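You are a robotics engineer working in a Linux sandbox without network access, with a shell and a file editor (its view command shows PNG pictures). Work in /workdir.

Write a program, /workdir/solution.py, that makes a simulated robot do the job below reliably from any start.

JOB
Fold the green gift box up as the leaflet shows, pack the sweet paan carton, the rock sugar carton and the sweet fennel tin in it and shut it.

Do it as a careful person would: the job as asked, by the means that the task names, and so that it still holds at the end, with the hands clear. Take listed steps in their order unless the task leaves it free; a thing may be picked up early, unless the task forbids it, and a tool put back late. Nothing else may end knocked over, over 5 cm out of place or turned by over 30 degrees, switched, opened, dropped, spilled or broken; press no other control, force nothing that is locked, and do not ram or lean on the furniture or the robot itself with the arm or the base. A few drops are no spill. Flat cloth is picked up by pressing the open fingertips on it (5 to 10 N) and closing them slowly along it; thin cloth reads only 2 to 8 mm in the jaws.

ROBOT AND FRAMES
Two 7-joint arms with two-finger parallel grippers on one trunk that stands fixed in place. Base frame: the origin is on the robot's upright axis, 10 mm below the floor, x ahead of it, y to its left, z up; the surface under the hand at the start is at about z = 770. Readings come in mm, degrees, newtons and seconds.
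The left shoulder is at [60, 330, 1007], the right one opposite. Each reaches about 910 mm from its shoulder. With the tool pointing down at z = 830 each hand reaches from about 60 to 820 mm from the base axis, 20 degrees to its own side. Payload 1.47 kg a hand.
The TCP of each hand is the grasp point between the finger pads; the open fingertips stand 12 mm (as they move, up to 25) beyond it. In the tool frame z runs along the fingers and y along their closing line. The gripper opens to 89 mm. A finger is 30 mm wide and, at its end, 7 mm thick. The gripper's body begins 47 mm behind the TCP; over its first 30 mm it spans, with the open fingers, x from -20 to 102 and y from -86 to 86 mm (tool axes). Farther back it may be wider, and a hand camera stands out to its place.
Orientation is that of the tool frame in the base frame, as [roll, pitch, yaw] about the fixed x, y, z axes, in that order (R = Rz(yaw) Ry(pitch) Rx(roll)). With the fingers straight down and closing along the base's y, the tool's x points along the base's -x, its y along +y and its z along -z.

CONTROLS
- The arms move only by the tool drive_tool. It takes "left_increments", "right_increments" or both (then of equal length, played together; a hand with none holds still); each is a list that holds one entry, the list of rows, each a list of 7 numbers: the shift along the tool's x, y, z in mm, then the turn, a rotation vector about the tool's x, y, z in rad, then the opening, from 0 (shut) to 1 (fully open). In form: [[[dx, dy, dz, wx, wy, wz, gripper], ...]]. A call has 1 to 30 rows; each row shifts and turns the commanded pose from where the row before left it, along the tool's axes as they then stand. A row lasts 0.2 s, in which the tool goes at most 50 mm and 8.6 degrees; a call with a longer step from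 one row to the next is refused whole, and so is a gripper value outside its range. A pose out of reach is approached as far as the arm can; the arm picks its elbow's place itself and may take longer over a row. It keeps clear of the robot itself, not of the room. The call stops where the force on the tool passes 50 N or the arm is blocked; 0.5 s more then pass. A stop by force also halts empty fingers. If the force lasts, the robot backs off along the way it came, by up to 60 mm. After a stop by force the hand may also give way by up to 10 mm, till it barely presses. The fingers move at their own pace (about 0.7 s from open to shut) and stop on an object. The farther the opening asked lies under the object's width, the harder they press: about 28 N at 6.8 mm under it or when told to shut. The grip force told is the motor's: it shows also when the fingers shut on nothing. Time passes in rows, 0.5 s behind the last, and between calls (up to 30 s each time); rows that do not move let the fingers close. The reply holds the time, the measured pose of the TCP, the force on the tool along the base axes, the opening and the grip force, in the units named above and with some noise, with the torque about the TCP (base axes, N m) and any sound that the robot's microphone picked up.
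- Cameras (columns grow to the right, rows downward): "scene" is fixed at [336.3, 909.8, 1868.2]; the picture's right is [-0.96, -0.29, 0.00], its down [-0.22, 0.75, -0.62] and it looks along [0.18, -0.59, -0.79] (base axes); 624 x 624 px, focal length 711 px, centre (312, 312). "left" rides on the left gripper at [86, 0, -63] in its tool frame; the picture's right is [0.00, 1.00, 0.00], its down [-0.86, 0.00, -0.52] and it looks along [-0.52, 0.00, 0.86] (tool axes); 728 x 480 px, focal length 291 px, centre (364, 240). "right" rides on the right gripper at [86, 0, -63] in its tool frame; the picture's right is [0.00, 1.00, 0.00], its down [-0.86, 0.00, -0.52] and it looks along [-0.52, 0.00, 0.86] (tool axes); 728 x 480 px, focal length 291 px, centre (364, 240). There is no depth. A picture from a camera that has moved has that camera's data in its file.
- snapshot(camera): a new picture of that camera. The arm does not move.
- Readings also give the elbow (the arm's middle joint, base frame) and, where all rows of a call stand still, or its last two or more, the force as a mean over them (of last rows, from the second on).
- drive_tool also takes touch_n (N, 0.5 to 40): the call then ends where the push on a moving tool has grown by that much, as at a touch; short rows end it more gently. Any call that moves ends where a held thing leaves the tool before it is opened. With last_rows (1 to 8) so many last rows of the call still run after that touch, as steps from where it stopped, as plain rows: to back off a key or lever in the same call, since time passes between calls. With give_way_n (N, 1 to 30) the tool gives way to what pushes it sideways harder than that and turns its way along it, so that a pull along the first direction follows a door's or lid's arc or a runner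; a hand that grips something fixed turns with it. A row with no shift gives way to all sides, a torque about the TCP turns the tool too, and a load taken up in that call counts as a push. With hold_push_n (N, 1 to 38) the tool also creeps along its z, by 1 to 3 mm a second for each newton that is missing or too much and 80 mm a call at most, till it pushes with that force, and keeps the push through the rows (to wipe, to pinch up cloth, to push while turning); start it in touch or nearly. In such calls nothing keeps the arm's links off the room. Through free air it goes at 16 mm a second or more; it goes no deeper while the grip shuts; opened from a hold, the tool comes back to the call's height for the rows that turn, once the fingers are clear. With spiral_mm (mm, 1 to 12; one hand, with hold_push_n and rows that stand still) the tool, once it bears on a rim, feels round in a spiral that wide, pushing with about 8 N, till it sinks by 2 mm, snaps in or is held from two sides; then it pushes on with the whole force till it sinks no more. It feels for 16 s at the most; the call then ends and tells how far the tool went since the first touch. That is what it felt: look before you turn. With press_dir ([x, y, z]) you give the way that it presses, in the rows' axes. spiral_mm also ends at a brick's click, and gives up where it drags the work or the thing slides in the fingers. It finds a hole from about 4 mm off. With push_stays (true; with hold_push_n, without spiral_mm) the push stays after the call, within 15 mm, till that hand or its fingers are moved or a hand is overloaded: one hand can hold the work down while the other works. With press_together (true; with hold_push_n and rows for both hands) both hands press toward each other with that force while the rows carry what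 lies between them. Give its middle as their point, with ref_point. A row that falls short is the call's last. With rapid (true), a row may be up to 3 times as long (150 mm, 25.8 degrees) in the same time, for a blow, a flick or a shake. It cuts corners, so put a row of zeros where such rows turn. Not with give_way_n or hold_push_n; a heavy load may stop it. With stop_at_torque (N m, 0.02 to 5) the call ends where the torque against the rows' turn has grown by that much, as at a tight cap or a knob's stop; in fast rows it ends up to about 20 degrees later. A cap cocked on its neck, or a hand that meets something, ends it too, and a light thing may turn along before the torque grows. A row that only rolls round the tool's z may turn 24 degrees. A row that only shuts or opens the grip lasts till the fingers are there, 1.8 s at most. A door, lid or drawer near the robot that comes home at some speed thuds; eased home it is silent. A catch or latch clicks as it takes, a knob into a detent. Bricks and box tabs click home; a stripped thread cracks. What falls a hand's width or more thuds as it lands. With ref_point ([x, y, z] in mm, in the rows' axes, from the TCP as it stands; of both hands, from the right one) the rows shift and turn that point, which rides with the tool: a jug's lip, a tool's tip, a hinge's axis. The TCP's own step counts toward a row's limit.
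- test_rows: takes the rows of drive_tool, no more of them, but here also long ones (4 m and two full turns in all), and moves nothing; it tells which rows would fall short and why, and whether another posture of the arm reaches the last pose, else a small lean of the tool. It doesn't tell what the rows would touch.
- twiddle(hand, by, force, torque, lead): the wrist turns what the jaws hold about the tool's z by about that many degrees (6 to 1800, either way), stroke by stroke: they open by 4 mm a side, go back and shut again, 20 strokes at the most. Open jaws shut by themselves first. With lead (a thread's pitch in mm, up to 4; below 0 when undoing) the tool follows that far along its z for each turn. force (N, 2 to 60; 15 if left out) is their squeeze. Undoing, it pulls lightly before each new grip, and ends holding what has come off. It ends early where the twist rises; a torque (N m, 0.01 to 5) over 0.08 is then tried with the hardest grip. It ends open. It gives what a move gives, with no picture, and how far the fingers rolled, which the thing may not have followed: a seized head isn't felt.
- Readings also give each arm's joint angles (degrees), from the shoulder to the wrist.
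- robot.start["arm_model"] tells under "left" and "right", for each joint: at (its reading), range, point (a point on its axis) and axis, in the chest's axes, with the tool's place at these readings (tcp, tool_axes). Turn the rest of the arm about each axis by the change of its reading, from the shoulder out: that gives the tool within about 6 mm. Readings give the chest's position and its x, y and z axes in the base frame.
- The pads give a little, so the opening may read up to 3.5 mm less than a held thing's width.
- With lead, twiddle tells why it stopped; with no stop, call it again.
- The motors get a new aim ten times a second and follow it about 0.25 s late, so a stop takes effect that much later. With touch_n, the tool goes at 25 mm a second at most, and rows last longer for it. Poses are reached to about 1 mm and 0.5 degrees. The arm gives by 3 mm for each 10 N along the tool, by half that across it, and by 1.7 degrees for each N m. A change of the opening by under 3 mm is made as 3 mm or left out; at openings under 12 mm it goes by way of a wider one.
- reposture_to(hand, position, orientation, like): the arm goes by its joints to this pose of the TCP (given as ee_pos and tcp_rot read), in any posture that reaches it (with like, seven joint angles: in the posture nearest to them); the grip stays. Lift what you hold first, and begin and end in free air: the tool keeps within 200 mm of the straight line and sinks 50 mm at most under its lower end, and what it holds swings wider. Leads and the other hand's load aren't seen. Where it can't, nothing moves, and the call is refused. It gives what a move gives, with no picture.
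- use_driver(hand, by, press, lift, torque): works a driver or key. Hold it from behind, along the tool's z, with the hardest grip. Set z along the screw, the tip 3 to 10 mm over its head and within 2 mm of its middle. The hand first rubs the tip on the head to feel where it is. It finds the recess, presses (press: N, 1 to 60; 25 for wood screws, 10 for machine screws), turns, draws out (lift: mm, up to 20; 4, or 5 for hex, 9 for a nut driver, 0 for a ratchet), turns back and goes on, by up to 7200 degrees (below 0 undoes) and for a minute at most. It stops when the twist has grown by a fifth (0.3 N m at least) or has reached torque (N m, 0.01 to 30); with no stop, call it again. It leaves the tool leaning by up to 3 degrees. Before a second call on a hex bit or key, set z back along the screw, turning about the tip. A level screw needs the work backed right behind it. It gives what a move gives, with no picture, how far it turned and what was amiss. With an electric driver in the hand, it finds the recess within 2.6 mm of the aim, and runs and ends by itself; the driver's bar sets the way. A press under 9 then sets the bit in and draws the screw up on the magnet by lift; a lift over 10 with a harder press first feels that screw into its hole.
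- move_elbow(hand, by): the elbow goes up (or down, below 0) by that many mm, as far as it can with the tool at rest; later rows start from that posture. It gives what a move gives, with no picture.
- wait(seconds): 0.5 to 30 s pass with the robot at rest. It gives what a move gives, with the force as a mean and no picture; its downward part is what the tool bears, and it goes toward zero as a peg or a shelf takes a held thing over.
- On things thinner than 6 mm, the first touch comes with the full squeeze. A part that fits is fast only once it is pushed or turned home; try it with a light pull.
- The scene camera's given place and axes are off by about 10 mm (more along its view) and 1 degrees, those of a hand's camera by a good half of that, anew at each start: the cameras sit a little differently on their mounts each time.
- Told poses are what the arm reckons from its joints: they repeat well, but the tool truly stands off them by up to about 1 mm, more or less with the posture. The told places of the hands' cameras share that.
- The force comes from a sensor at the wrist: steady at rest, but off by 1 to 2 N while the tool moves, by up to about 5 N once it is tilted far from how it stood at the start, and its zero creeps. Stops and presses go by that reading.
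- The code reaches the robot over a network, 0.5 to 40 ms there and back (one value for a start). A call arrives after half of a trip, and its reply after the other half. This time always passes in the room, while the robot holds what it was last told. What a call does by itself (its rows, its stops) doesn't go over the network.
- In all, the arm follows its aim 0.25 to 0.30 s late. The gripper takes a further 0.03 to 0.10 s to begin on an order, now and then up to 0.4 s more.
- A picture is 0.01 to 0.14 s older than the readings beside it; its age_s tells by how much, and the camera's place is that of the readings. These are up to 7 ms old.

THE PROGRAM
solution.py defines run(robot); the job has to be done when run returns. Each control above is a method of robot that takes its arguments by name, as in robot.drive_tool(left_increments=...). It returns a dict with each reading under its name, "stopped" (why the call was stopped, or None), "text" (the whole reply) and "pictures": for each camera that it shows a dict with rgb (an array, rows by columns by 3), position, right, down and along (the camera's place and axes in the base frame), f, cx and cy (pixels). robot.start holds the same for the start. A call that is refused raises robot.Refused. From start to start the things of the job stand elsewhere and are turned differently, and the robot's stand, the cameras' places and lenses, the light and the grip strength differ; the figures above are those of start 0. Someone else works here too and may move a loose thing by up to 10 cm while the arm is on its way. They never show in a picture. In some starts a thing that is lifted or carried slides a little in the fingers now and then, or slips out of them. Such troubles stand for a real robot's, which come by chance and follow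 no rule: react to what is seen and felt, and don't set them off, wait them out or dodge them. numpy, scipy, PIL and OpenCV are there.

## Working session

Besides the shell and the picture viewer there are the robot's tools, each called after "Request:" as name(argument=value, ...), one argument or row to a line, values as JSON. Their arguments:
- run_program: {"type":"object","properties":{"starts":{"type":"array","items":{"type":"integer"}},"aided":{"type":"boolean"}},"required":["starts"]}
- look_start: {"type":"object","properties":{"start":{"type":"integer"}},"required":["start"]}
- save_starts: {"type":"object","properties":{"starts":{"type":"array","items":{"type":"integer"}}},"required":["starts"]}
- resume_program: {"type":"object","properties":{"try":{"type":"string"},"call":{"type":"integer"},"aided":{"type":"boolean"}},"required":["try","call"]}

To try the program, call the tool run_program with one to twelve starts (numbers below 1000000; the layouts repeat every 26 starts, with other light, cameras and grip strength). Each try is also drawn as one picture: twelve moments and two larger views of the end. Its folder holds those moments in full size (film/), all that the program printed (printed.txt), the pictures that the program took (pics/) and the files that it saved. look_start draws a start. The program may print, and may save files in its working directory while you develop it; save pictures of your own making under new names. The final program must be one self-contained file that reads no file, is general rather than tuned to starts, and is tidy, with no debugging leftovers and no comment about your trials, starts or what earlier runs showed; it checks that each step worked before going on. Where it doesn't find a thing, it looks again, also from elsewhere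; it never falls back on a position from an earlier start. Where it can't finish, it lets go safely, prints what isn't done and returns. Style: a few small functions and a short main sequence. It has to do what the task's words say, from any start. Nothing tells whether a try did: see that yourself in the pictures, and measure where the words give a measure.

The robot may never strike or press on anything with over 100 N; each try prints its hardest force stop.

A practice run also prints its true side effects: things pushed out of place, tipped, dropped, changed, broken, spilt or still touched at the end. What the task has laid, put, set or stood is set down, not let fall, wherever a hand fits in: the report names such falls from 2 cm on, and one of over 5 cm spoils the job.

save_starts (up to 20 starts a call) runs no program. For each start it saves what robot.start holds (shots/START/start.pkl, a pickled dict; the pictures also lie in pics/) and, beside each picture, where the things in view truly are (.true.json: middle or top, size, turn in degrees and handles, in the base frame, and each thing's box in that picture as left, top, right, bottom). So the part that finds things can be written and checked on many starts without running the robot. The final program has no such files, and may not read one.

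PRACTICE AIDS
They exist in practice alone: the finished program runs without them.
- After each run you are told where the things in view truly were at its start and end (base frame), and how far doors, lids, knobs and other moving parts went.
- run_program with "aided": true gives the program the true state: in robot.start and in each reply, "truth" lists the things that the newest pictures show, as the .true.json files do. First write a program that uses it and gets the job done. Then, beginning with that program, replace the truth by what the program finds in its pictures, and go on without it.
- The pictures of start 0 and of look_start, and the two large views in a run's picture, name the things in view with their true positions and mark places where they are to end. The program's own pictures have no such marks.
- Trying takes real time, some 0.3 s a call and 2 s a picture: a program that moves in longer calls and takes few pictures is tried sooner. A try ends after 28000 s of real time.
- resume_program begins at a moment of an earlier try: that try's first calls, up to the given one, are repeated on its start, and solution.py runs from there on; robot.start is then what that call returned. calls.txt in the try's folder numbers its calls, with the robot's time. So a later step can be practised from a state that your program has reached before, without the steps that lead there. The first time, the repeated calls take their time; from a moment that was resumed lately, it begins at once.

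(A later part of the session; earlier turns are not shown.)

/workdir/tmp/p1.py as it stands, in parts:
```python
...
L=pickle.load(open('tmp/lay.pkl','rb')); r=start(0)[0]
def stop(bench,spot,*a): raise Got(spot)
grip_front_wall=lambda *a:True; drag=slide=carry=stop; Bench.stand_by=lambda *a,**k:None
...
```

```bash
cd /workdir && sed -i 's/def stop(bench,spot,\*a)/def stop(bench,spot,*a,**k)/' tmp/p1.py && python3 tmp/p1.py
```

```text
 0 e318/-4 |508,188,59 |468,152,105 |440,168,105 |500,168,15 |604,168,45 |480,148,10  [578, 652, 678]
 1 e398/2 |492,192,-68 |448,176,-75 |488,160,125 |528,168,15 |668,188,55 |496,136,10  [682, 682, 608]
 2 e338/0 |X540,260,-177 |500,168,-135 |468,152,-75 |464,176,115 |500,168,15 |608,168,45 |480,148,10  [680, 680, 620]
 3 e323/-4 |508,180,-113 |468,152,-75 |464,176,115 |500,168,15 |608,160,45 |480,148,10  [680, 680, 680]
 4 e338/-2 |520,216,-111 |468,152,-75 |464,176,115 |500,168,15 |616,168,45 |480,148,10  [636, 680, 680]
 5 e373/-6 |516,160,-53 |468,152,-75 |488,160,125 |540,168,15 |664,132,45 |496,136,10  [682, 682, 682]
 6 e418/-2 |500,172,29 |508,84,105 |500,136,125 R9|564,168,15 |712,152,55 |528,104,10  [681, 681, 681]
 7 e243/-12 |500,168,58 |460,164,105 |440,168,105 |500,168,15 |580,172,45 |480,148,10  [641, 559, 574]
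 8 e328/-6 |496,168,28 |468,152,105 |440,168,105 |500,168,15 |620,144,45 |480,148,10  [680, 673, 623]
 9 e403/-2 |X612,228,-2 R21|504,176,45 |496,104,105 |488,160,125 |552,168,15 |696,144,55 |512,120,10  [681, 681, 681]
10 e433/0 |X636,256,4 R37|504,168,45 |524,144,90 |504,80,135 |572,168,15 |716,152,55 |536,92,10  [679, 679, 679]
11 e313/-2 |544,284,-128 |376,296,-90 |448,268,115 |544,212,15 |592,168,45 |416,236,0 R28 [538, 454, 492]
12 e363/2 |X564,216,6 |508,220,45 |460,160,105 |444,212,105 |500,168,15 |636,208,55 |480,148,10  [680, 680, 599]
13 e318/4 |524,288,-68 |384,248,-75 |448,232,115 |516,184,15 |572,180,45 |420,196,10  [523, 598, 533]
14 e398/4 |480,192,50 |484,192,90 |468,236,115 |520,168,15 |660,192,55 |488,140,10  [676, 680, 680]
15 e358/2 |X552,208,-173 |500,168,-135 |468,152,-75 |464,176,115 |500,168,15 |620,168,45 |480,148,10  [680, 680, 680]
16 e293/-8 |532,308,-102 |396,240,-75 |464,188,115 |476,176,15 |596,148,45 |444,160,10  [660, 591, 564]
17 e318/-2 |500,168,75 |468,152,105 |440,168,105 |500,168,15 |596,168,45 |480,148,10  [680, 623, 660]
18 e413/16 |536,252,56 |476,204,90 |464,204,115 |500,168,15 |644,200,55 |492,144,10  [623, 645, 685]
19 e378/0 |500,168,41 |468,152,105 |464,176,115 |516,168,15 |660,168,55 |480,148,10  [675, 680, 680]
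20 e398/6 |488,232,-87 |448,180,-75 |464,220,115 |512,168,15 |656,172,55 |484,144,10  [692, 689, 629]
21 e313/-4 |500,168,-103 |468,152,-75 |464,176,115 |500,168,15 |600,168,45 |480,148,10  [604, 664, 680]
22 e398/2 |500,168,-94 |468,152,-75 |488,160,125 |528,168,15 |668,188,55 |496,136,10  [682, 671, 682]
23 e393/2 |448,404,29 |412,328,-90 |468,296,105 R25|516,276,15 R6|688,252,65 R31|476,268,0 R88 [578, 556, 461]
24 e393/6 |500,168,-66 |468,152,-75 |464,176,115 |504,168,15 |648,200,55 |480,148,10  [680, 680, 680]
25 e393/6 |480,188,34 |468,152,105 |464,176,115 |504,168,15 |648,200,55 |480,148,10  [680, 680, 631]
```

Request:
run_program(
  starts=[52,53,55,57,61,43,47,48,50,51],
  aided=true,
)

```text
start 52: the program ran to its end; ended at 623 s after 341 calls; force stops 0; side effects: none; picture: runs/056_start52/film.png
truly, at the start (base frame, mm): green gift box middle [576.0, 217.0, 771.0], turned 59.0 degrees; sweet paan carton middle [433.0, -111.0, 788.0], turned 23.0 degrees; green gift box inside top [574.0, 218.0, 773.0], turned 59.0 degrees; rock sugar carton middle [451.0, -192.0, 788.0], turned 23.0 degrees; sweet fennel tin middle [547.0, -142.0, 788.0], turned 23.0 degrees; green gift box left back ear middle [439.0, 174.0, 771.0], turned to 0.0 degrees (shut 90.0, open 0.0); green gift box left lid wing middle [363.0, 232.0, 771.0], turned to 0.0 degrees (shut 90.0, open 0.0); green gift box back wall middle [493.0, 266.0, 771.0], turned to -0.0 degrees (shut 90.0, open 0.0); green gift box left side middle [521.0, 125.0, 771.0], turned to -0.0 degrees (shut 90.0, open 0.0); green gift box lid middle [415.0, 312.0, 771.0], turned to -0.0 degrees (shut 90.0, open 0.0); green gift box lid flap middle [340.0, 356.0, 771.0], turned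 to 0.0 degrees (shut 90.0, open 0.0); sweets board middle [481.0, -134.0, 774.0], turned 23.0 degrees; green gift box right back ear middle [547.0, 357.0, 771.0], turned to 0.0 degrees (shut 90.0, open 0.0); green gift box right lid wing middle [461.0, 396.0, 771.0], turned to 0.0 degrees (shut 90.0, open 0.0); green gift box left front ear middle [605.0, 76.0, 771.0], turned to -0.0 degrees (shut 90.0, open 0.0); green gift box front wall middle [658.0, 168.0, 771.0], turned to -0.0 degrees (shut 90.0, open 0.0)
truly, at the end (base frame, mm): green gift box inside top [480.0, 150.0, 773.0], turned 10.0 degrees; green gift box wall top middle [492.0, 80.0, 821.0], turned to 85.4 degrees (shut 90.0, open 0.0); green gift box front wall middle [492.0, 77.0, 796.0], turned to 89.4 degrees (shut 90.0, open 0.0); green gift box inner wall middle [491.0, 84.0, 797.0], turned to 93.7 degrees (shut 90.0, open 0.0); green gift box lid flap middle [490.0, 88.0, 798.0], turned to 86.6 degrees (shut 90.0, open 0.0); green gift box back wall middle [467.0, 219.0, 796.0], turned to 87.7 degrees (shut 90.0, open 0.0); green gift box right front ear middle [543.0, 90.0, 796.0], turned to 89.6 degrees (shut 90.0, open 0.0); sweets board middle [481.0, -134.0, 774.0], turned 23.0 degrees; green gift box lid middle [479.0, 155.0, 819.0], turned to 93.2 degrees (shut 90.0, open 0.0); green gift box left lid wing middle [404.0, 139.0, 801.0], turned to 92.2 degrees (shut 90.0, open 0.0); green gift box left side middle [399.0, 134.0, 796.0], turned to 89.3 degrees (shut 90.0, open 0.0); green gift box right lid wing middle [555.0, 165.0, 801.0], turned to 88.2 degrees (shut 90.0, open 0.0); green gift box right side middle [560.0, 162.0, 796.0], turned to 89.7 degrees (shut 90.0, open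 0.0); steel cup of fennel seeds middle [765.0, -94.0, 790.0], turned -95.0 degrees; steel cup of cardamom pods middle [793.0, -181.0, 790.0], turned -95.0 degrees; steel cup of rock sugar middle [855.0, -107.0, 790.0], turned -95.0 degrees
truly, parts that move: green gift box left back ear turns from 90 (shut) to 0 (open) degrees: 0 at the start, -33.6 to 169.3 on the way, 89.4 at the end; green gift box left lid wing turns from 90 (shut) to 0 (open) degrees: 0 at the start, 0 to 166.4 on the way, 92.2 at the end; green gift box back wall turns from 90 (shut) to 0 (open) degrees: -0 at the start, -0.8 to 90.5 on the way, 87.7 at the end; green gift box left side turns from 90 (shut) to 0 (open) degrees: -0 at the start, -0 to 148.2 on the way, 89.3 at the end; green gift box lid turns from 90 (shut) to 0 (open) degrees: -0 at the start, -0.4 to 93.2 on the way, 93.2 at the end; green gift box lid flap turns from 90 (shut) to 0 (open) degrees: 0 at the start, 0 to 101.3 on the way, 86.6 at the end; green gift box right back ear turns from 90 (shut) to 0 (open) degrees: 0 at the start, -27.9 to 166.8 on the way, 89.9 at the end; green gift box right lid wing turns from 90 (shut) to 0 (open) degrees: 0 at the start, 0 to 159.7 on the way, 88.2 at the end
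The gift box is folded, packed and shut.

start 53: the program ran to its end; ended at 667 s after 352 calls; force stops 0; side effects: none; picture: runs/056_start53/film.png
truly, at the start (base frame, mm): green gift box middle [548.0, 305.0, 763.0], turned -68.0 degrees; sweet paan carton middle [632.0, -113.0, 780.0], turned 171.0 degrees; green gift box inside top [550.0, 305.0, 764.0], turned -68.0 degrees; rock sugar carton middle [660.0, -35.0, 779.0], turned 171.0 degrees; sweet fennel tin middle [551.0, -27.0, 779.0], turned 171.0 degrees; green gift box inner wall middle [408.0, 248.0, 763.0], turned to -0.0 degrees (shut 90.0, open 0.0); green gift box wall top middle [433.0, 258.0, 763.0], turned to -0.0 degrees (shut 90.0, open 0.0); green gift box front wall middle [459.0, 269.0, 763.0], turned to -0.0 degrees (shut 90.0, open 0.0); green gift box right front ear middle [498.0, 170.0, 763.0], turned to -0.0 degrees (shut 90.0, open 0.0); green gift box left front ear middle [418.0, 367.0, 763.0], turned to -0.0 degrees (shut 90.0, open 0.0); green gift box right side middle [588.0, 206.0, 763.0], turned to -0.0 degrees (shut 90.0, open 0.0); green gift box left side middle [509.0, 403.0, 763.0], turned to -0.0 degrees (shut 90.0, open 0.0); green gift box back wall middle [638.0, 341.0, 763.0], turned to -0.0 degrees (shut 90.0, open 0.0); green gift box right back ear middle [677.0, 242.0, 763.0], turned to 0.0 degrees (shut 90.0, open 0.0); green gift box left back ear middle [598.0, 439.0, 763.0], turned to 0.0 degrees (shut 90.0, open 0.0)
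truly, at the end (base frame, mm): green gift box inside top [491.0, 137.0, 764.0], turned 10.0 degrees; green gift box wall top middle [503.0, 68.0, 812.0], turned to 82.7 degrees (shut 90.0, open 0.0); green gift box front wall middle [504.0, 65.0, 787.0], turned to 89.5 degrees (shut 90.0, open 0.0); green gift box inner wall middle [503.0, 72.0, 788.0], turned to 96.4 degrees (shut 90.0, open 0.0); green gift box lid flap middle [502.0, 76.0, 790.0], turned to 86.6 degrees (shut 90.0, open 0.0); green gift box back wall middle [479.0, 207.0, 787.0], turned to 87.6 degrees (shut 90.0, open 0.0); green gift box right front ear middle [555.0, 77.0, 787.0], turned to 89.6 degrees (shut 90.0, open 0.0); green gift box lid middle [490.0, 143.0, 811.0], turned to 93.1 degrees (shut 90.0, open 0.0); sweets board middle [604.0, -68.0, 765.0], turned 171.0 degrees; green gift box left lid wing middle [415.0, 127.0, 792.0], turned to 90.0 degrees (shut 90.0, open 0.0); green gift box left side middle [411.0, 122.0, 787.0], turned to 89.3 degrees (shut 90.0, open 0.0); green gift box right lid wing middle [567.0, 153.0, 792.0], turned to 88.8 degrees (shut 90.0, open 0.0); green gift box right side middle [572.0, 150.0, 787.0], turned to 89.8 degrees (shut 90.0, open 0.0); steel cup of fennel seeds middle [852.0, -42.0, 781.0], turned -88.0 degrees
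truly, parts that move: green gift box inner wall turns from 90 (shut) to 0 (open) degrees: -0 at the start, -0 to 121.6 on the way, 96.4 at the end; green gift box wall top turns from 90 (shut) to 0 (open) degrees: -0 at the start, -0 to 89.9 on the way, 82.7 at the end; green gift box front wall turns from 90 (shut) to 0 (open) degrees: -0 at the start, -0 to 90.6 on the way, 89.5 at the end; green gift box right front ear turns from 90 (shut) to 0 (open) degrees: -0 at the start, -37.6 to 168.1 on the way, 89.6 at the end; green gift box left front ear turns from 90 (shut) to 0 (open) degrees: -0 at the start, -45.9 to 169.5 on the way, 89.6 at the end; green gift box right side turns from 90 (shut) to 0 (open) degrees: -0 at the start, -0 to 149.2 on the way, 89.8 at the end; green gift box left side turns from 90 (shut) to 0 (open) degrees: -0 at the start, -0 to 151.2 on the way, 89.3 at the end; green gift box back wall turns from 90 (shut) to 0 (open) degrees: -0 at the start, -0.7 to 90.5 on the way, 87.6 at the end
The gift box is folded, packed and shut.

start 55: the program ran to its end; ended at 698 s after 379 calls; force stops 0; side effects: none; picture: runs/056_start55/film.png
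truly, at the start (base frame, mm): green gift box middle [472.0, 152.0, 763.0], turned -113.0 degrees; sweet paan carton middle [534.0, -188.0, 780.0], turned 88.0 degrees; green gift box inside top [474.0, 151.0, 765.0], turned -113.0 degrees; rock sugar carton middle [616.0, -207.0, 780.0], turned 88.0 degrees; sweet fennel tin middle [610.0, -98.0, 780.0], turned 88.0 degrees; green gift box front wall middle [384.0, 190.0, 763.0], turned to -0.0 degrees (shut 90.0, open 0.0); green gift box wall top middle [358.0, 201.0, 763.0], turned to -0.0 degrees (shut 90.0, open 0.0); green gift box inner wall middle [333.0, 212.0, 763.0], turned to -0.0 degrees (shut 90.0, open 0.0); green gift box left front ear middle [425.0, 288.0, 763.0], turned to -0.0 degrees (shut 90.0, open 0.0); green gift box left side middle [514.0, 249.0, 763.0], turned to -0.0 degrees (shut 90.0, open 0.0); green gift box right front ear middle [341.0, 93.0, 763.0], turned to -0.0 degrees (shut 90.0, open 0.0); green gift box right side middle [430.0, 54.0, 763.0], turned to -0.0 degrees (shut 90.0, open 0.0); green gift box back wall middle [560.0, 114.0, 763.0], turned to -0.0 degrees (shut 90.0, open 0.0); green gift box left back ear middle [602.0, 211.0, 763.0], turned to 0.0 degrees (shut 90.0, open 0.0); green gift box right back ear middle [518.0, 17.0, 763.0], turned to 0.0 degrees (shut 90.0, open 0.0); sweets board middle [576.0, -155.0, 766.0], turned 88.0 degrees
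truly, at the end (base frame, mm): green gift box inside top [477.0, 149.0, 765.0], turned 10.0 degrees; green gift box wall top middle [489.0, 80.0, 813.0], turned to 85.5 degrees (shut 90.0, open 0.0); green gift box front wall middle [490.0, 77.0, 788.0], turned to 89.4 degrees (shut 90.0, open 0.0); green gift box inner wall middle [488.0, 84.0, 789.0], turned to 93.7 degrees (shut 90.0, open 0.0); green gift box lid flap middle [488.0, 88.0, 791.0], turned to 86.5 degrees (shut 90.0, open 0.0); green gift box back wall middle [464.0, 219.0, 788.0], turned to 87.5 degrees (shut 90.0, open 0.0); green gift box right front ear middle [541.0, 89.0, 788.0], turned to 89.6 degrees (shut 90.0, open 0.0); green gift box lid middle [476.0, 154.0, 811.0], turned to 93.2 degrees (shut 90.0, open 0.0); green gift box left lid wing middle [401.0, 138.0, 793.0], turned to 91.1 degrees (shut 90.0, open 0.0); green gift box left side middle [397.0, 133.0, 788.0], turned to 89.4 degrees (shut 90.0, open 0.0); sweets board middle [576.0, -155.0, 766.0], turned 88.0 degrees; green gift box right lid wing middle [553.0, 165.0, 793.0], turned to 88.0 degrees (shut 90.0, open 0.0); green gift box right side middle [557.0, 162.0, 788.0], turned to 89.9 degrees (shut 90.0, open 0.0); steel cup of fennel seeds middle [769.0, -144.0, 782.0], turned -90.0 degrees; fresh betel leaf middle [715.0, 561.0, 766.0], its own corners [[691.0, 504.0, 766.0], [749.0, 510.0, 766.0], [719.0, 626.0, 766.0], [716.0, 626.0, 766.0]], 100% lying open; fresh betel leaf middle [791.0, 522.0, 767.0], its own corners [[753.0, 561.0, 767.0], [739.0, 512.0, 767.0], [796.0, 495.0, 767.0], [810.0, 543.0, 766.0]], 100% lying open
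truly, parts that move: green gift box front wall turns from 90 (shut) to 0 (open) degrees: -0 at the start, -0 to 90.6 on the way, 89.4 at the end; green gift box wall top turns from 90 (shut) to 0 (open) degrees: -0 at the start, -0 to 92.4 on the way, 85.5 at the end; green gift box inner wall turns from 90 (shut) to 0 (open) degrees: -0 at the start, -0 to 121.9 on the way, 93.7 at the end; green gift box left front ear turns from 90 (shut) to 0 (open) degrees: -0 at the start, -27.9 to 167.3 on the way, 89.6 at the end; green gift box left side turns from 90 (shut) to 0 (open) degrees: -0 at the start, -0 to 146.7 on the way, 89.4 at the end; green gift box right front ear turns from 90 (shut) to 0 (open) degrees: -0 at the start, -36.4 to 166.6 on the way, 89.6 at the end; green gift box right side turns from 90 (shut) to 0 (open) degrees: -0 at the start, -0 to 148.9 on the way, 89.9 at the end; green gift box back wall turns from 90 (shut) to 0 (open) degrees: -0 at the start, -0.7 to 90.5 on the way, 87.5 at the end
The gift box is folded, packed and shut.

start 57: the program ran to its end; ended at 248 s after 144 calls; force stops 1, the hardest at 50 N; side effects: none; picture: runs/056_start57/film.png
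truly, at the start (base frame, mm): green gift box middle [562.0, 253.0, 771.0], turned -53.0 degrees; sweet paan carton middle [672.0, -150.0, 788.0], turned -128.0 degrees; green gift box inside top [563.0, 254.0, 772.0], turned -53.0 degrees; rock sugar carton middle [617.0, -88.0, 787.0], turned -128.0 degrees; sweet fennel tin middle [557.0, -178.0, 787.0], turned -128.0 degrees; green gift box inner wall middle [441.0, 161.0, 771.0], turned to 0.0 degrees (shut 90.0, open 0.0); sweets board middle [619.0, -153.0, 773.0], turned -128.0 degrees; green gift box wall top middle [463.0, 178.0, 771.0], turned to -0.0 degrees (shut 90.0, open 0.0); green gift box front wall middle [485.0, 195.0, 771.0], turned to -0.0 degrees (shut 90.0, open 0.0); green gift box left front ear middle [420.0, 278.0, 771.0], turned to -0.0 degrees (shut 90.0, open 0.0); green gift box right front ear middle [548.0, 110.0, 771.0], turned to -0.0 degrees (shut 90.0, open 0.0); green gift box left side middle [497.0, 337.0, 771.0], turned to -0.0 degrees (shut 90.0, open 0.0); green gift box right side middle [626.0, 168.0, 771.0], turned to -0.0 degrees (shut 90.0, open 0.0)
truly, at the end (base frame, mm): green gift box middle [569.0, 122.0, 771.0], turned -45.0 degrees; sweet paan carton middle [672.0, -150.0, 788.0], turned -128.0 degrees; green gift box inside top [570.0, 123.0, 772.0], turned -45.0 degrees; rock sugar carton middle [617.0, -88.0, 787.0], turned -128.0 degrees; sweet fennel tin middle [557.0, -178.0, 787.0], turned -128.0 degrees; green gift box right front ear middle [576.0, -22.0, 771.0], turned to 0.1 degrees (shut 90.0, open 0.0); sweets board middle [619.0, -153.0, 773.0], turned -128.0 degrees; green gift box inner wall middle [462.0, 14.0, 771.0], turned to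 -0.0 degrees (shut 90.0, open 0.0); green gift box wall top middle [482.0, 33.0, 771.0], turned to -0.1 degrees (shut 90.0, open 0.0); green gift box front wall middle [501.0, 53.0, 771.0], turned to 0.0 degrees (shut 90.0, open 0.0); green gift box left lid wing middle [635.0, 324.0, 771.0], turned to 0.0 degrees (shut 90.0, open 0.0); green gift box left back ear middle [564.0, 261.0, 785.0], turned to 0.7 degrees (shut 90.0, open 0.0); green gift box right side middle [644.0, 47.0, 771.0], turned to 0.3 degrees (shut 90.0, open 0.0); green gift box left front ear middle [428.0, 124.0, 784.0], turned to -0.5 degrees (shut 90.0, open 0.0); green gift box left side middle [497.0, 193.0, 785.0], turned to 34.1 degrees (shut 90.0, open 0.0); green gift box lid middle [701.0, 255.0, 771.0], turned to -0.0 degrees (shut 90.0, open 0.0)
truly, parts that move: green gift box inner wall turns from 90 (shut) to 0 (open) degrees: 0 at the start, 0 to 0 on the way, -0 at the end; green gift box wall top turns from 90 (shut) to 0 (open) degrees: -0 at the start, -0.1 to -0 on the way, -0.1 at the end; green gift box front wall turns from 90 (shut) to 0 (open) degrees: -0 at the start, -0 to 0.2 on the way, 0 at the end; green gift box left front ear turns from 90 (shut) to 0 (open) degrees: -0 at the start, -0.7 to 2.8 on the way, -0.5 at the end; green gift box right front ear turns from 90 (shut) to 0 (open) degrees: -0 at the start, -0 to 0.1 on the way, 0.1 at the end; green gift box left side turns from 90 (shut) to 0 (open) degrees: -0 at the start, -0 to 67.3 on the way, 34.1 at the end; green gift box right side turns from 90 (shut) to 0 (open) degrees: -0 at the start, -0 to 0.3 on the way, 0.3 at the end; green gift box back wall turns from 90 (shut) to 0 (open) degrees: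 -0 at the start, -0 to 0.1 on the way, -0 at the end
Stopped: the left side or its ears don't stay folded. Not done: fold first side, fold second side, fold front, fold back, turn lid outward, fold right wing and flap, fold left wing, set upright, pack, shut

start 61: the program ran to its end; ended at 667 s after 360 calls; force stops 0; side effects: none; picture: runs/056_start61/film.png
truly, at the start (base frame, mm): green gift box middle [563.0, 159.0, 759.0], turned -2.0 degrees; sweet paan carton middle [508.0, -202.0, 776.0], turned 73.0 degrees; green gift box inside top [563.0, 161.0, 761.0], turned -2.0 degrees; rock sugar carton middle [582.0, -240.0, 776.0], turned 73.0 degrees; sweet fennel tin middle [604.0, -134.0, 776.0], turned 73.0 degrees; sweets board middle [556.0, -180.0, 762.0], turned 73.0 degrees; green gift box left back ear middle [461.0, 259.0, 759.0], turned to 0.0 degrees (shut 90.0, open 0.0); green gift box back wall middle [567.0, 255.0, 759.0], turned to -0.0 degrees (shut 90.0, open 0.0); green gift box left side middle [457.0, 163.0, 759.0], turned to -0.0 degrees (shut 90.0, open 0.0); green gift box left lid wing middle [475.0, 353.0, 759.0], turned to 0.0 degrees (shut 90.0, open 0.0); green gift box lid middle [571.0, 346.0, 759.0], turned to 0.0 degrees (shut 90.0, open 0.0); green gift box right back ear middle [673.0, 250.0, 759.0], turned to 0.0 degrees (shut 90.0, open 0.0); green gift box left front ear middle [453.0, 66.0, 759.0], turned to -0.0 degrees (shut 90.0, open 0.0); green gift box front wall middle [559.0, 63.0, 759.0], turned to -0.0 degrees (shut 90.0, open 0.0); green gift box right side middle [669.0, 155.0, 759.0], turned to -0.0 degrees (shut 90.0, open 0.0); green gift box wall top middle [558.0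, 35.0, 759.0], turned to -0.0 degrees (shut 90.0, open 0.0)
truly, at the end (base frame, mm): green gift box middle [498.0, 131.0, 759.0], turned 10.0 degrees; green gift box inside top [498.0, 132.0, 761.0], turned 10.0 degrees; green gift box wall top middle [510.0, 63.0, 809.0], turned to 83.3 degrees (shut 90.0, open 0.0); green gift box front wall middle [511.0, 60.0, 784.0], turned to 89.4 degrees (shut 90.0, open 0.0); green gift box inner wall middle [509.0, 67.0, 785.0], turned to 95.8 degrees (shut 90.0, open 0.0); green gift box lid flap middle [509.0, 71.0, 783.0], turned to 86.8 degrees (shut 90.0, open 0.0); green gift box back wall middle [485.0, 202.0, 784.0], turned to 88.9 degrees (shut 90.0, open 0.0); green gift box right front ear middle [561.0, 72.0, 784.0], turned to 89.6 degrees (shut 90.0, open 0.0); green gift box lid middle [497.0, 136.0, 806.0], turned to 93.2 degrees (shut 90.0, open 0.0); green gift box left lid wing middle [421.0, 121.0, 787.0], turned to 89.7 degrees (shut 90.0, open 0.0); green gift box left side middle [418.0, 116.0, 784.0], turned to 89.4 degrees (shut 90.0, open 0.0); sweets board middle [556.0, -180.0, 762.0], turned 73.0 degrees; green gift box right lid wing middle [574.0, 148.0, 787.0], turned to 88.4 degrees (shut 90.0, open 0.0); green gift box right side middle [578.0, 145.0, 784.0], turned to 89.7 degrees (shut 90.0, open 0.0); steel cup of fennel seeds middle [846.0, -74.0, 778.0], turned -92.0 degrees
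truly, parts that move: green gift box left back ear turns from 90 (shut) to 0 (open) degrees: 0 at the start, -32.6 to 169.5 on the way, 89.5 at the end; green gift box back wall turns from 90 (shut) to 0 (open) degrees: -0 at the start, -0.7 to 90.5 on the way, 88.9 at the end; green gift box left side turns from 90 (shut) to 0 (open) degrees: -0 at the start, -0 to 147.9 on the way, 89.4 at the end; green gift box left lid wing turns from 90 (shut) to 0 (open) degrees: 0 at the start, 0 to 161.7 on the way, 89.7 at the end; green gift box lid turns from 90 (shut) to 0 (open) degrees: 0 at the start, -0.4 to 93.2 on the way, 93.2 at the end; green gift box right back ear turns from 90 (shut) to 0 (open) degrees: 0 at the start, -27.9 to 167.6 on the way, 90 at the end; green gift box left front ear turns from 90 (shut) to 0 (open) degrees: -0 at the start, -32.7 to 166.8 on the way, 89.6 at the end; green gift box front wall turns from 90 (shut) to 0 (open) degrees: -0 at the start, -0 to 90.6 on the way, 89.4 at the end
The gift box is folded, packed and shut.

start 43: the program ran to its end; ended at 628 s after 340 calls; force stops 0; side effects: none; picture: runs/056_start43/film.png
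truly, at the start (base frame, mm): green gift box middle [563.0, 159.0, 754.0], turned 75.0 degrees; sweet paan carton middle [587.0, -141.0, 771.0], turned -122.0 degrees; green gift box inside top [561.0, 159.0, 755.0], turned 75.0 degrees; rock sugar carton middle [525.0, -85.0, 770.0], turned -122.0 degrees; sweet fennel tin middle [476.0, -182.0, 770.0], turned -122.0 degrees; sweets board middle [534.0, -150.0, 756.0], turned -122.0 degrees; green gift box back wall middle [469.0, 183.0, 754.0], turned to -0.0 degrees (shut 90.0, open 0.0); green gift box lid middle [381.0, 206.0, 754.0], turned to -0.0 degrees (shut 90.0, open 0.0); green gift box left back ear middle [443.0, 80.0, 754.0], turned to 0.0 degrees (shut 90.0, open 0.0); green gift box left lid wing middle [354.0, 114.0, 754.0], turned to 0.0 degrees (shut 90.0, open 0.0); green gift box right lid wing middle [403.0, 299.0, 754.0], turned to 0.0 degrees (shut 90.0, open 0.0); green gift box right back ear middle [497.0, 285.0, 754.0], turned to 0.0 degrees (shut 90.0, open 0.0); green gift box lid flap middle [298.0, 228.0, 754.0], turned to -0.0 degrees (shut 90.0, open 0.0); green gift box left side middle [536.0, 56.0, 754.0], turned to -0.0 degrees (shut 90.0, open 0.0); green gift box right side middle [589.0, 261.0, 754.0], turned to -0.0 degrees (shut 90.0, open 0.0); green gift box front wall middle [656.0, 134.0, 754.0], turned to -0.0 degrees (shut 90.0, open 0.0)
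truly, at the end (base frame, mm): green gift box middle [478.0, 146.0, 754.0], turned 10.0 degrees; green gift box inside top [478.0, 147.0, 755.0], turned 10.0 degrees; green gift box wall top middle [490.0, 78.0, 803.0], turned to 83.0 degrees (shut 90.0, open 0.0); green gift box front wall middle [490.0, 75.0, 778.0], turned to 89.5 degrees (shut 90.0, open 0.0); green gift box inner wall middle [489.0, 82.0, 779.0], turned to 96.1 degrees (shut 90.0, open 0.0); green gift box lid flap middle [488.0, 86.0, 779.0], turned to 87.1 degrees (shut 90.0, open 0.0); green gift box back wall middle [466.0, 217.0, 778.0], turned to 88.8 degrees (shut 90.0, open 0.0); green gift box right front ear middle [541.0, 87.0, 778.0], turned to 89.6 degrees (shut 90.0, open 0.0); green gift box lid middle [477.0, 152.0, 801.0], turned to 92.9 degrees (shut 90.0, open 0.0); sweets board middle [534.0, -150.0, 756.0], turned -122.0 degrees; green gift box left lid wing middle [402.0, 136.0, 782.0], turned to 90.3 degrees (shut 90.0, open 0.0); green gift box left side middle [397.0, 132.0, 778.0], turned to 89.4 degrees (shut 90.0, open 0.0); green gift box right lid wing middle [554.0, 163.0, 782.0], turned to 88.4 degrees (shut 90.0, open 0.0); green gift box right side middle [558.0, 160.0, 778.0], turned to 90.0 degrees (shut 90.0, open 0.0); steel cup of fennel seeds middle [762.0, -144.0, 772.0], turned -92.0 degrees; fresh betel leaf middle [724.0, 563.0, 757.0], its own corners [[698.0, 507.0, 756.0], [756.0, 511.0, 757.0], [729.0, 628.0, 756.0], [726.0, 627.0, 756.0]], 100% lying open
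truly, parts that move: green gift box back wall turns from 90 (shut) to 0 (open) degrees: -0 at the start, -0.7 to 90.5 on the way, 88.8 at the end; green gift box lid turns from 90 (shut) to 0 (open) degrees: -0 at the start, -0.3 to 92.9 on the way, 92.9 at the end; green gift box left back ear turns from 90 (shut) to 0 (open) degrees: 0 at the start, -31.3 to 167.3 on the way, 89.5 at the end; green gift box left lid wing turns from 90 (shut) to 0 (open) degrees: 0 at the start, 0 to 162.4 on the way, 90.3 at the end; green gift box right lid wing turns from 90 (shut) to 0 (open) degrees: 0 at the start, 0 to 159.5 on the way, 88.4 at the end; green gift box right back ear turns from 90 (shut) to 0 (open) degrees: 0 at the start, -29.8 to 167.4 on the way, 90 at the end; green gift box lid flap turns from 90 (shut) to 0 (open) degrees: -0 at the start, -0 to 103.7 on the way, 87.1 at the end; green gift box left side turns from 90 (shut) to 0 (open) degrees: -0 at the start, -0 to 147.7 on the way, 89.4 at the end
The gift box is folded, packed and shut.

start 47: the program ran to its end; ended at 661 s after 355 calls; force stops 0; side effects: none; picture: runs/056_start47/film.png
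truly, at the start (base frame, mm): green gift box middle [547.0, 120.0, 757.0], turned -103.0 degrees; sweet paan carton middle [436.0, -143.0, 774.0], turned 3.0 degrees; green gift box inside top [549.0, 120.0, 759.0], turned -103.0 degrees; rock sugar carton middle [425.0, -225.0, 774.0], turned 3.0 degrees; sweet fennel tin middle [532.0, -210.0, 774.0], turned 3.0 degrees; sweets board middle [473.0, -181.0, 760.0], turned 3.0 degrees; green gift box front wall middle [453.0, 141.0, 757.0], turned to -0.0 degrees (shut 90.0, open 0.0); green gift box wall top middle [426.0, 147.0, 757.0], turned to -0.0 degrees (shut 90.0, open 0.0); green gift box inner wall middle [399.0, 153.0, 757.0], turned to 0.0 degrees (shut 90.0, open 0.0); green gift box right front ear middle [429.0, 38.0, 757.0], turned to -0.0 degrees (shut 90.0, open 0.0); green gift box right side middle [524.0, 17.0, 757.0], turned to -0.0 degrees (shut 90.0, open 0.0); green gift box left front ear middle [475.0, 245.0, 757.0], turned to -0.0 degrees (shut 90.0, open 0.0); green gift box left side middle [570.0, 224.0, 757.0], turned to -0.0 degrees (shut 90.0, open 0.0); green gift box back wall middle [641.0, 99.0, 757.0], turned to -0.0 degrees (shut 90.0, open 0.0); green gift box right back ear middle [617.0, -4.0, 757.0], turned to 0.0 degrees (shut 90.0, open 0.0); green gift box left back ear middle [663.0, 203.0, 757.0], turned to 0.0 degrees (shut 90.0, open 0.0)
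truly, at the end (base frame, mm): green gift box inside top [475.0, 149.0, 759.0], turned 11.0 degrees; green gift box wall top middle [488.0, 80.0, 806.0], turned to 84.2 degrees (shut 90.0, open 0.0); green gift box front wall middle [489.0, 77.0, 782.0], turned to 89.4 degrees (shut 90.0, open 0.0); green gift box lid flap middle [487.0, 88.0, 786.0], turned to 87.0 degrees (shut 90.0, open 0.0); green gift box inner wall middle [488.0, 84.0, 783.0], turned to 94.9 degrees (shut 90.0, open 0.0); green gift box back wall middle [461.0, 219.0, 782.0], turned to 87.4 degrees (shut 90.0, open 0.0); green gift box right front ear middle [540.0, 90.0, 782.0], turned to 89.6 degrees (shut 90.0, open 0.0); green gift box lid middle [474.0, 155.0, 806.0], turned to 92.6 degrees (shut 90.0, open 0.0); green gift box left lid wing middle [398.0, 137.0, 788.0], turned to 88.5 degrees (shut 90.0, open 0.0); green gift box left side middle [395.0, 132.0, 782.0], turned to 89.2 degrees (shut 90.0, open 0.0); sweets board middle [473.0, -181.0, 760.0], turned 3.0 degrees; green gift box right lid wing middle [551.0, 166.0, 788.0], turned to 88.6 degrees (shut 90.0, open 0.0); green gift box right side middle [555.0, 163.0, 782.0], turned to 89.8 degrees (shut 90.0, open 0.0); fresh betel leaf middle [700.0, 512.0, 760.0], its own corners [[675.0, 456.0, 760.0], [733.0, 461.0, 760.0], [704.0, 577.0, 760.0], [700.0, 577.0, 760.0]], 100% lying open; steel cup of fennel seeds middle [755.0, -193.0, 776.0], turned -90.0 degrees; fresh betel leaf middle [775.0, 473.0, 760.0], its own corners [[738.0, 512.0, 761.0], [723.0, 463.0, 761.0], [780.0, 447.0, 760.0], [794.0, 494.0, 760.0]], 100% lying open
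truly, parts that move: green gift box front wall turns from 90 (shut) to 0 (open) degrees: -0 at the start, -0 to 90.6 on the way, 89.4 at the end; green gift box wall top turns from 90 (shut) to 0 (open) degrees: -0 at the start, -0 to 90.5 on the way, 84.2 at the end; green gift box inner wall turns from 90 (shut) to 0 (open) degrees: 0 at the start, 0 to 122.5 on the way, 94.9 at the end; green gift box right front ear turns from 90 (shut) to 0 (open) degrees: -0 at the start, -33.7 to 167.1 on the way, 89.6 at the end; green gift box right side turns from 90 (shut) to 0 (open) degrees: -0 at the start, -0 to 148.2 on the way, 89.8 at the end; green gift box left front ear turns from 90 (shut) to 0 (open) degrees: -0 at the start, -39.4 to 167.1 on the way, 89.6 at the end; green gift box left side turns from 90 (shut) to 0 (open) degrees: -0 at the start, -0 to 149.6 on the way, 89.2 at the end; green gift box back wall turns from 90 (shut) to 0 (open) degrees: -0 at the start, -0.8 to 90.5 on the way, 87.4 at the end
The gift box is folded, packed and shut.

start 48: the program ran to its end; ended at 662 s after 348 calls; force stops 0; side effects: none; picture: runs/056_start48/film.png
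truly, at the start (base frame, mm): green gift box middle [582.0, 174.0, 765.0], turned -94.0 degrees; sweet paan carton middle [621.0, -170.0, 782.0], turned -107.0 degrees; green gift box inside top [584.0, 173.0, 767.0], turned -94.0 degrees; rock sugar carton middle [547.0, -132.0, 782.0], turned -107.0 degrees; sweet fennel tin middle [525.0, -238.0, 782.0], turned -107.0 degrees; sweets board middle [573.0, -192.0, 768.0], turned -107.0 degrees; green gift box inner wall middle [431.0, 184.0, 765.0], turned to 0.0 degrees (shut 90.0, open 0.0); green gift box wall top middle [458.0, 182.0, 765.0], turned to -0.0 degrees (shut 90.0, open 0.0); green gift box front wall middle [486.0, 180.0, 765.0], turned to -0.0 degrees (shut 90.0, open 0.0); green gift box left front ear middle [492.0, 286.0, 765.0], turned to -0.0 degrees (shut 90.0, open 0.0); green gift box right front ear middle [478.0, 74.0, 765.0], turned to -0.0 degrees (shut 90.0, open 0.0); green gift box left side middle [589.0, 279.0, 765.0], turned to -0.0 degrees (shut 90.0, open 0.0); green gift box right side middle [575.0, 68.0, 765.0], turned to -0.0 degrees (shut 90.0, open 0.0); green gift box back wall middle [678.0, 167.0, 765.0], turned to -0.0 degrees (shut 90.0, open 0.0); green gift box left back ear middle [685.0, 273.0, 765.0], turned to 0.0 degrees (shut 90.0, open 0.0); green gift box right back ear middle [670.0, 61.0, 765.0], turned to 0.0 degrees (shut 90.0, open 0.0)
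truly, at the end (base frame, mm): green gift box inside top [496.0, 133.0, 767.0], turned 10.0 degrees; green gift box wall top middle [508.0, 64.0, 815.0], turned to 83.5 degrees (shut 90.0, open 0.0); green gift box front wall middle [508.0, 61.0, 790.0], turned to 89.4 degrees (shut 90.0, open 0.0); green gift box inner wall middle [507.0, 68.0, 791.0], turned to 95.6 degrees (shut 90.0, open 0.0); green gift box lid flap middle [507.0, 72.0, 792.0], turned to 87.2 degrees (shut 90.0, open 0.0); green gift box back wall middle [483.0, 203.0, 790.0], turned to 88.4 degrees (shut 90.0, open 0.0); green gift box right front ear middle [559.0, 73.0, 790.0], turned to 89.6 degrees (shut 90.0, open 0.0); green gift box lid middle [495.0, 138.0, 813.0], turned to 92.7 degrees (shut 90.0, open 0.0); green gift box left lid wing middle [419.0, 122.0, 794.0], turned to 88.9 degrees (shut 90.0, open 0.0); green gift box left side middle [415.0, 117.0, 790.0], turned to 89.3 degrees (shut 90.0, open 0.0); sweets board middle [573.0, -192.0, 768.0], turned -107.0 degrees; green gift box right lid wing middle [572.0, 149.0, 794.0], turned to 88.1 degrees (shut 90.0, open 0.0); green gift box right side middle [576.0, 146.0, 790.0], turned to 89.6 degrees (shut 90.0, open 0.0); fresh betel leaf middle [782.0, 548.0, 768.0], its own corners [[759.0, 491.0, 768.0], [816.0, 499.0, 768.0], [783.0, 614.0, 768.0], [780.0, 613.0, 768.0]], 100% lying open; steel cup of fennel seeds middle [859.0, -154.0, 784.0], turned -89.0 degrees
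truly, parts that move: green gift box inner wall turns from 90 (shut) to 0 (open) degrees: 0 at the start, 0 to 122.4 on the way, 95.6 at the end; green gift box wall top turns from 90 (shut) to 0 (open) degrees: -0 at the start, -0 to 90.2 on the way, 83.5 at the end; green gift box front wall turns from 90 (shut) to 0 (open) degrees: -0 at the start, -0 to 90.6 on the way, 89.4 at the end; green gift box left front ear turns from 90 (shut) to 0 (open) degrees: -0 at the start, -29.4 to 167.7 on the way, 89.6 at the end; green gift box right front ear turns from 90 (shut) to 0 (open) degrees: -0 at the start, -43.3 to 168.3 on the way, 89.6 at the end; green gift box left side turns from 90 (shut) to 0 (open) degrees: -0 at the start, -0 to 147.2 on the way, 89.3 at the end; green gift box right side turns from 90 (shut) to 0 (open) degrees: -0 at the start, -0 to 150.6 on the way, 89.6 at the end; green gift box back wall turns from 90 (shut) to 0 (open) degrees: -0 at the start, -0.7 to 90.5 on the way, 88.4 at the end
The gift box is folded, packed and shut.

start 50: the program ran to its end; ended at 588 s after 323 calls; force stops 0; side effects: none; picture: runs/056_start50/film.png
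truly, at the start (base frame, mm): green gift box middle [575.0, 242.0, 766.0], turned -66.0 degrees; sweet paan carton middle [514.0, -218.0, 783.0], turned 48.0 degrees; green gift box inside top [577.0, 242.0, 767.0], turned -66.0 degrees; rock sugar carton middle [564.0, -285.0, 782.0], turned 48.0 degrees; sweet fennel tin middle [629.0, -198.0, 782.0], turned 48.0 degrees; green gift box inner wall middle [436.0, 181.0, 766.0], turned to 0.0 degrees (shut 90.0, open 0.0); green gift box wall top middle [461.0, 192.0, 766.0], turned to -0.0 degrees (shut 90.0, open 0.0); green gift box front wall middle [487.0, 203.0, 766.0], turned to -0.0 degrees (shut 90.0, open 0.0); sweets board middle [567.0, -219.0, 768.0], turned 48.0 degrees; green gift box right front ear middle [528.0, 106.0, 766.0], turned to -0.0 degrees (shut 90.0, open 0.0); green gift box left front ear middle [443.0, 300.0, 766.0], turned to -0.0 degrees (shut 90.0, open 0.0); green gift box right side middle [617.0, 144.0, 766.0], turned to -0.0 degrees (shut 90.0, open 0.0); green gift box left side middle [533.0, 339.0, 766.0], turned to -0.0 degrees (shut 90.0, open 0.0); green gift box back wall middle [663.0, 280.0, 766.0], turned to -0.0 degrees (shut 90.0, open 0.0); green gift box right back ear middle [705.0, 183.0, 766.0], turned to 0.0 degrees (shut 90.0, open 0.0); green gift box left back ear middle [620.0, 377.0, 766.0], turned to 0.0 degrees (shut 90.0, open 0.0)
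truly, at the end (base frame, mm): green gift box middle [479.0, 148.0, 766.0], turned 10.0 degrees; sweet paan carton middle [476.0, -20.0, 775.0], turned 75.0 degrees; green gift box inside top [479.0, 149.0, 767.0], turned 10.0 degrees; rock sugar carton middle [564.0, -285.0, 782.0], turned 48.0 degrees; sweet fennel tin middle [629.0, -198.0, 782.0], turned 48.0 degrees; green gift box lid flap middle [443.0, 361.0, 898.0], turned to 48.5 degrees (shut 90.0, open 0.0); green gift box right lid wing middle [529.0, 312.0, 854.0], turned to 90.7 degrees (shut 90.0, open 0.0); green gift box lid middle [452.0, 308.0, 837.0], turned to -0.2 degrees (shut 90.0, open 0.0); green gift box left lid wing middle [378.0, 286.0, 854.0], turned to 89.5 degrees (shut 90.0, open 0.0); green gift box back wall middle [464.0, 237.0, 781.0], turned to 38.3 degrees (shut 90.0, open 0.0); green gift box right back ear middle [521.0, 223.0, 791.0], turned to 91.3 degrees (shut 90.0, open 0.0); green gift box left back ear middle [414.0, 206.0, 791.0], turned to 90.0 degrees (shut 90.0, open 0.0); sweets board middle [567.0, -219.0, 768.0], turned 48.0 degrees; green gift box right side middle [560.0, 161.0, 791.0], turned to 89.7 degrees (shut 90.0, open 0.0); green gift box left side middle [399.0, 134.0, 791.0], turned to 89.3 degrees (shut 90.0, open 0.0); green gift box wall top middle [491.0, 80.0, 815.0], turned to 84.5 degrees (shut 90.0, open 0.0)
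truly, parts that move: green gift box inner wall turns from 90 (shut) to 0 (open) degrees: 0 at the start, 0 to 122 on the way, 94.7 at the end; green gift box wall top turns from 90 (shut) to 0 (open) degrees: -0 at the start, -0 to 91 on the way, 84.5 at the end; green gift box front wall turns from 90 (shut) to 0 (open) degrees: -0 at the start, -0 to 90.6 on the way, 89.4 at the end; green gift box right front ear turns from 90 (shut) to 0 (open) degrees: -0 at the start, -35.2 to 167.4 on the way, 89.6 at the end; green gift box left front ear turns from 90 (shut) to 0 (open) degrees: -0 at the start, -43.9 to 166.5 on the way, 89.6 at the end; green gift box right side turns from 90 (shut) to 0 (open) degrees: -0 at the start, -0 to 148.6 on the way, 89.7 at the end; green gift box left side turns from 90 (shut) to 0 (open) degrees: -0 at the start, -0 to 150.7 on the way, 89.3 at the end; green gift box back wall turns from 90 (shut) to 0 (open) degrees: -0 at the start, -1.1 to 89.1 on the way, 38.3 at the end
Trying again: the sweet paan carton isn't to be seen.
Trying again: the sweet paan carton isn't to be seen.
Stopped: the sweet paan carton isn't to be seen. Not done: pack, shut

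start 51: the program ran to its end; ended at 627 s after 328 calls; force stops 0; side effects: none; picture: runs/056_start51/film.png
truly, at the start (base frame, mm): green gift box middle [603.0, 228.0, 770.0], turned 34.0 degrees; sweet paan carton middle [587.0, -193.0, 787.0], turned 156.0 degrees; green gift box inside top [602.0, 230.0, 772.0], turned 34.0 degrees; rock sugar carton middle [635.0, -124.0, 787.0], turned 156.0 degrees; sweet fennel tin middle [532.0, -89.0, 787.0], turned 156.0 degrees; green gift box left back ear middle [462.0, 249.0, 770.0], turned to 0.0 degrees (shut 90.0, open 0.0); green gift box left side middle [515.0, 169.0, 770.0], turned to -0.0 degrees (shut 90.0, open 0.0); green gift box left lid wing middle [418.0, 334.0, 770.0], turned to 0.0 degrees (shut 90.0, open 0.0); green gift box back wall middle [549.0, 308.0, 770.0], turned to -0.0 degrees (shut 90.0, open 0.0); green gift box lid middle [499.0, 384.0, 770.0], turned to 0.0 degrees (shut 90.0, open 0.0); green gift box left front ear middle [569.0, 88.0, 770.0], turned to -0.0 degrees (shut 90.0, open 0.0); green gift box lid flap middle [451.0, 456.0, 770.0], turned to 0.0 degrees (shut 90.0, open 0.0); green gift box front wall middle [656.0, 148.0, 770.0], turned to -0.0 degrees (shut 90.0, open 0.0); sweets board middle [572.0, -142.0, 773.0], turned 156.0 degrees; green gift box right back ear middle [638.0, 367.0, 770.0], turned to 0.0 degrees (shut 90.0, open 0.0); green gift box wall top middle [672.0, 125.0, 770.0], turned to -0.0 degrees (shut 90.0, open 0.0)
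truly, at the end (base frame, mm): green gift box inside top [478.0, 149.0, 772.0], turned 9.0 degrees; green gift box wall top middle [489.0, 80.0, 820.0], turned to 84.2 degrees (shut 90.0, open 0.0); green gift box front wall middle [490.0, 76.0, 795.0], turned to 89.4 degrees (shut 90.0, open 0.0); green gift box inner wall middle [489.0, 84.0, 796.0], turned to 94.9 degrees (shut 90.0, open 0.0); green gift box lid flap middle [488.0, 88.0, 796.0], turned to 85.8 degrees (shut 90.0, open 0.0); green gift box back wall middle [466.0, 219.0, 795.0], turned to 87.5 degrees (shut 90.0, open 0.0); green gift box right front ear middle [541.0, 88.0, 795.0], turned to 89.6 degrees (shut 90.0, open 0.0); green gift box lid middle [477.0, 154.0, 817.0], turned to 93.9 degrees (shut 90.0, open 0.0); green gift box left lid wing middle [402.0, 139.0, 799.0], turned to 91.7 degrees (shut 90.0, open 0.0); green gift box left side middle [397.0, 134.0, 795.0], turned to 89.4 degrees (shut 90.0, open 0.0); sweets board middle [572.0, -142.0, 773.0], turned 156.0 degrees; green gift box right lid wing middle [554.0, 165.0, 799.0], turned to 88.1 degrees (shut 90.0, open 0.0); green gift box right side middle [559.0, 161.0, 795.0], turned to 89.6 degrees (shut 90.0, open 0.0); fresh betel leaf middle [724.0, 615.0, 773.0], its own corners [[706.0, 556.0, 773.0], [762.0, 568.0, 773.0], [720.0, 680.0, 773.0], [717.0, 679.0, 773.0]], 100% lying open; steel cup of fennel seeds middle [858.0, -79.0, 789.0], turned -84.0 degrees
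truly, parts that move: green gift box left back ear turns from 90 (shut) to 0 (open) degrees: 0 at the start, -35.1 to 167.8 on the way, 89.5 at the end; green gift box left side turns from 90 (shut) to 0 (open) degrees: -0 at the start, -0 to 148.6 on the way, 89.4 at the end; green gift box left lid wing turns from 90 (shut) to 0 (open) degrees: 0 at the start, 0 to 164.7 on the way, 91.7 at the end; green gift box back wall turns from 90 (shut) to 0 (open) degrees: -0 at the start, -0.9 to 90.5 on the way, 87.5 at the end; green gift box lid turns from 90 (shut) to 0 (open) degrees: 0 at the start, -0.9 to 93.9 on the way, 93.9 at the end; green gift box left front ear turns from 90 (shut) to 0 (open) degrees: -0 at the start, -35.1 to 166.9 on the way, 89.6 at the end; green gift box lid flap turns from 90 (shut) to 0 (open) degrees: 0 at the start, 0 to 102.1 on the way, 85.8 at the end; green gift box front wall turns from 90 (shut) to 0 (open) degrees: -0 at the start, -0 to 90.6 on the way, 89.4 at the end
The gift box is folded, packed and shut.
```

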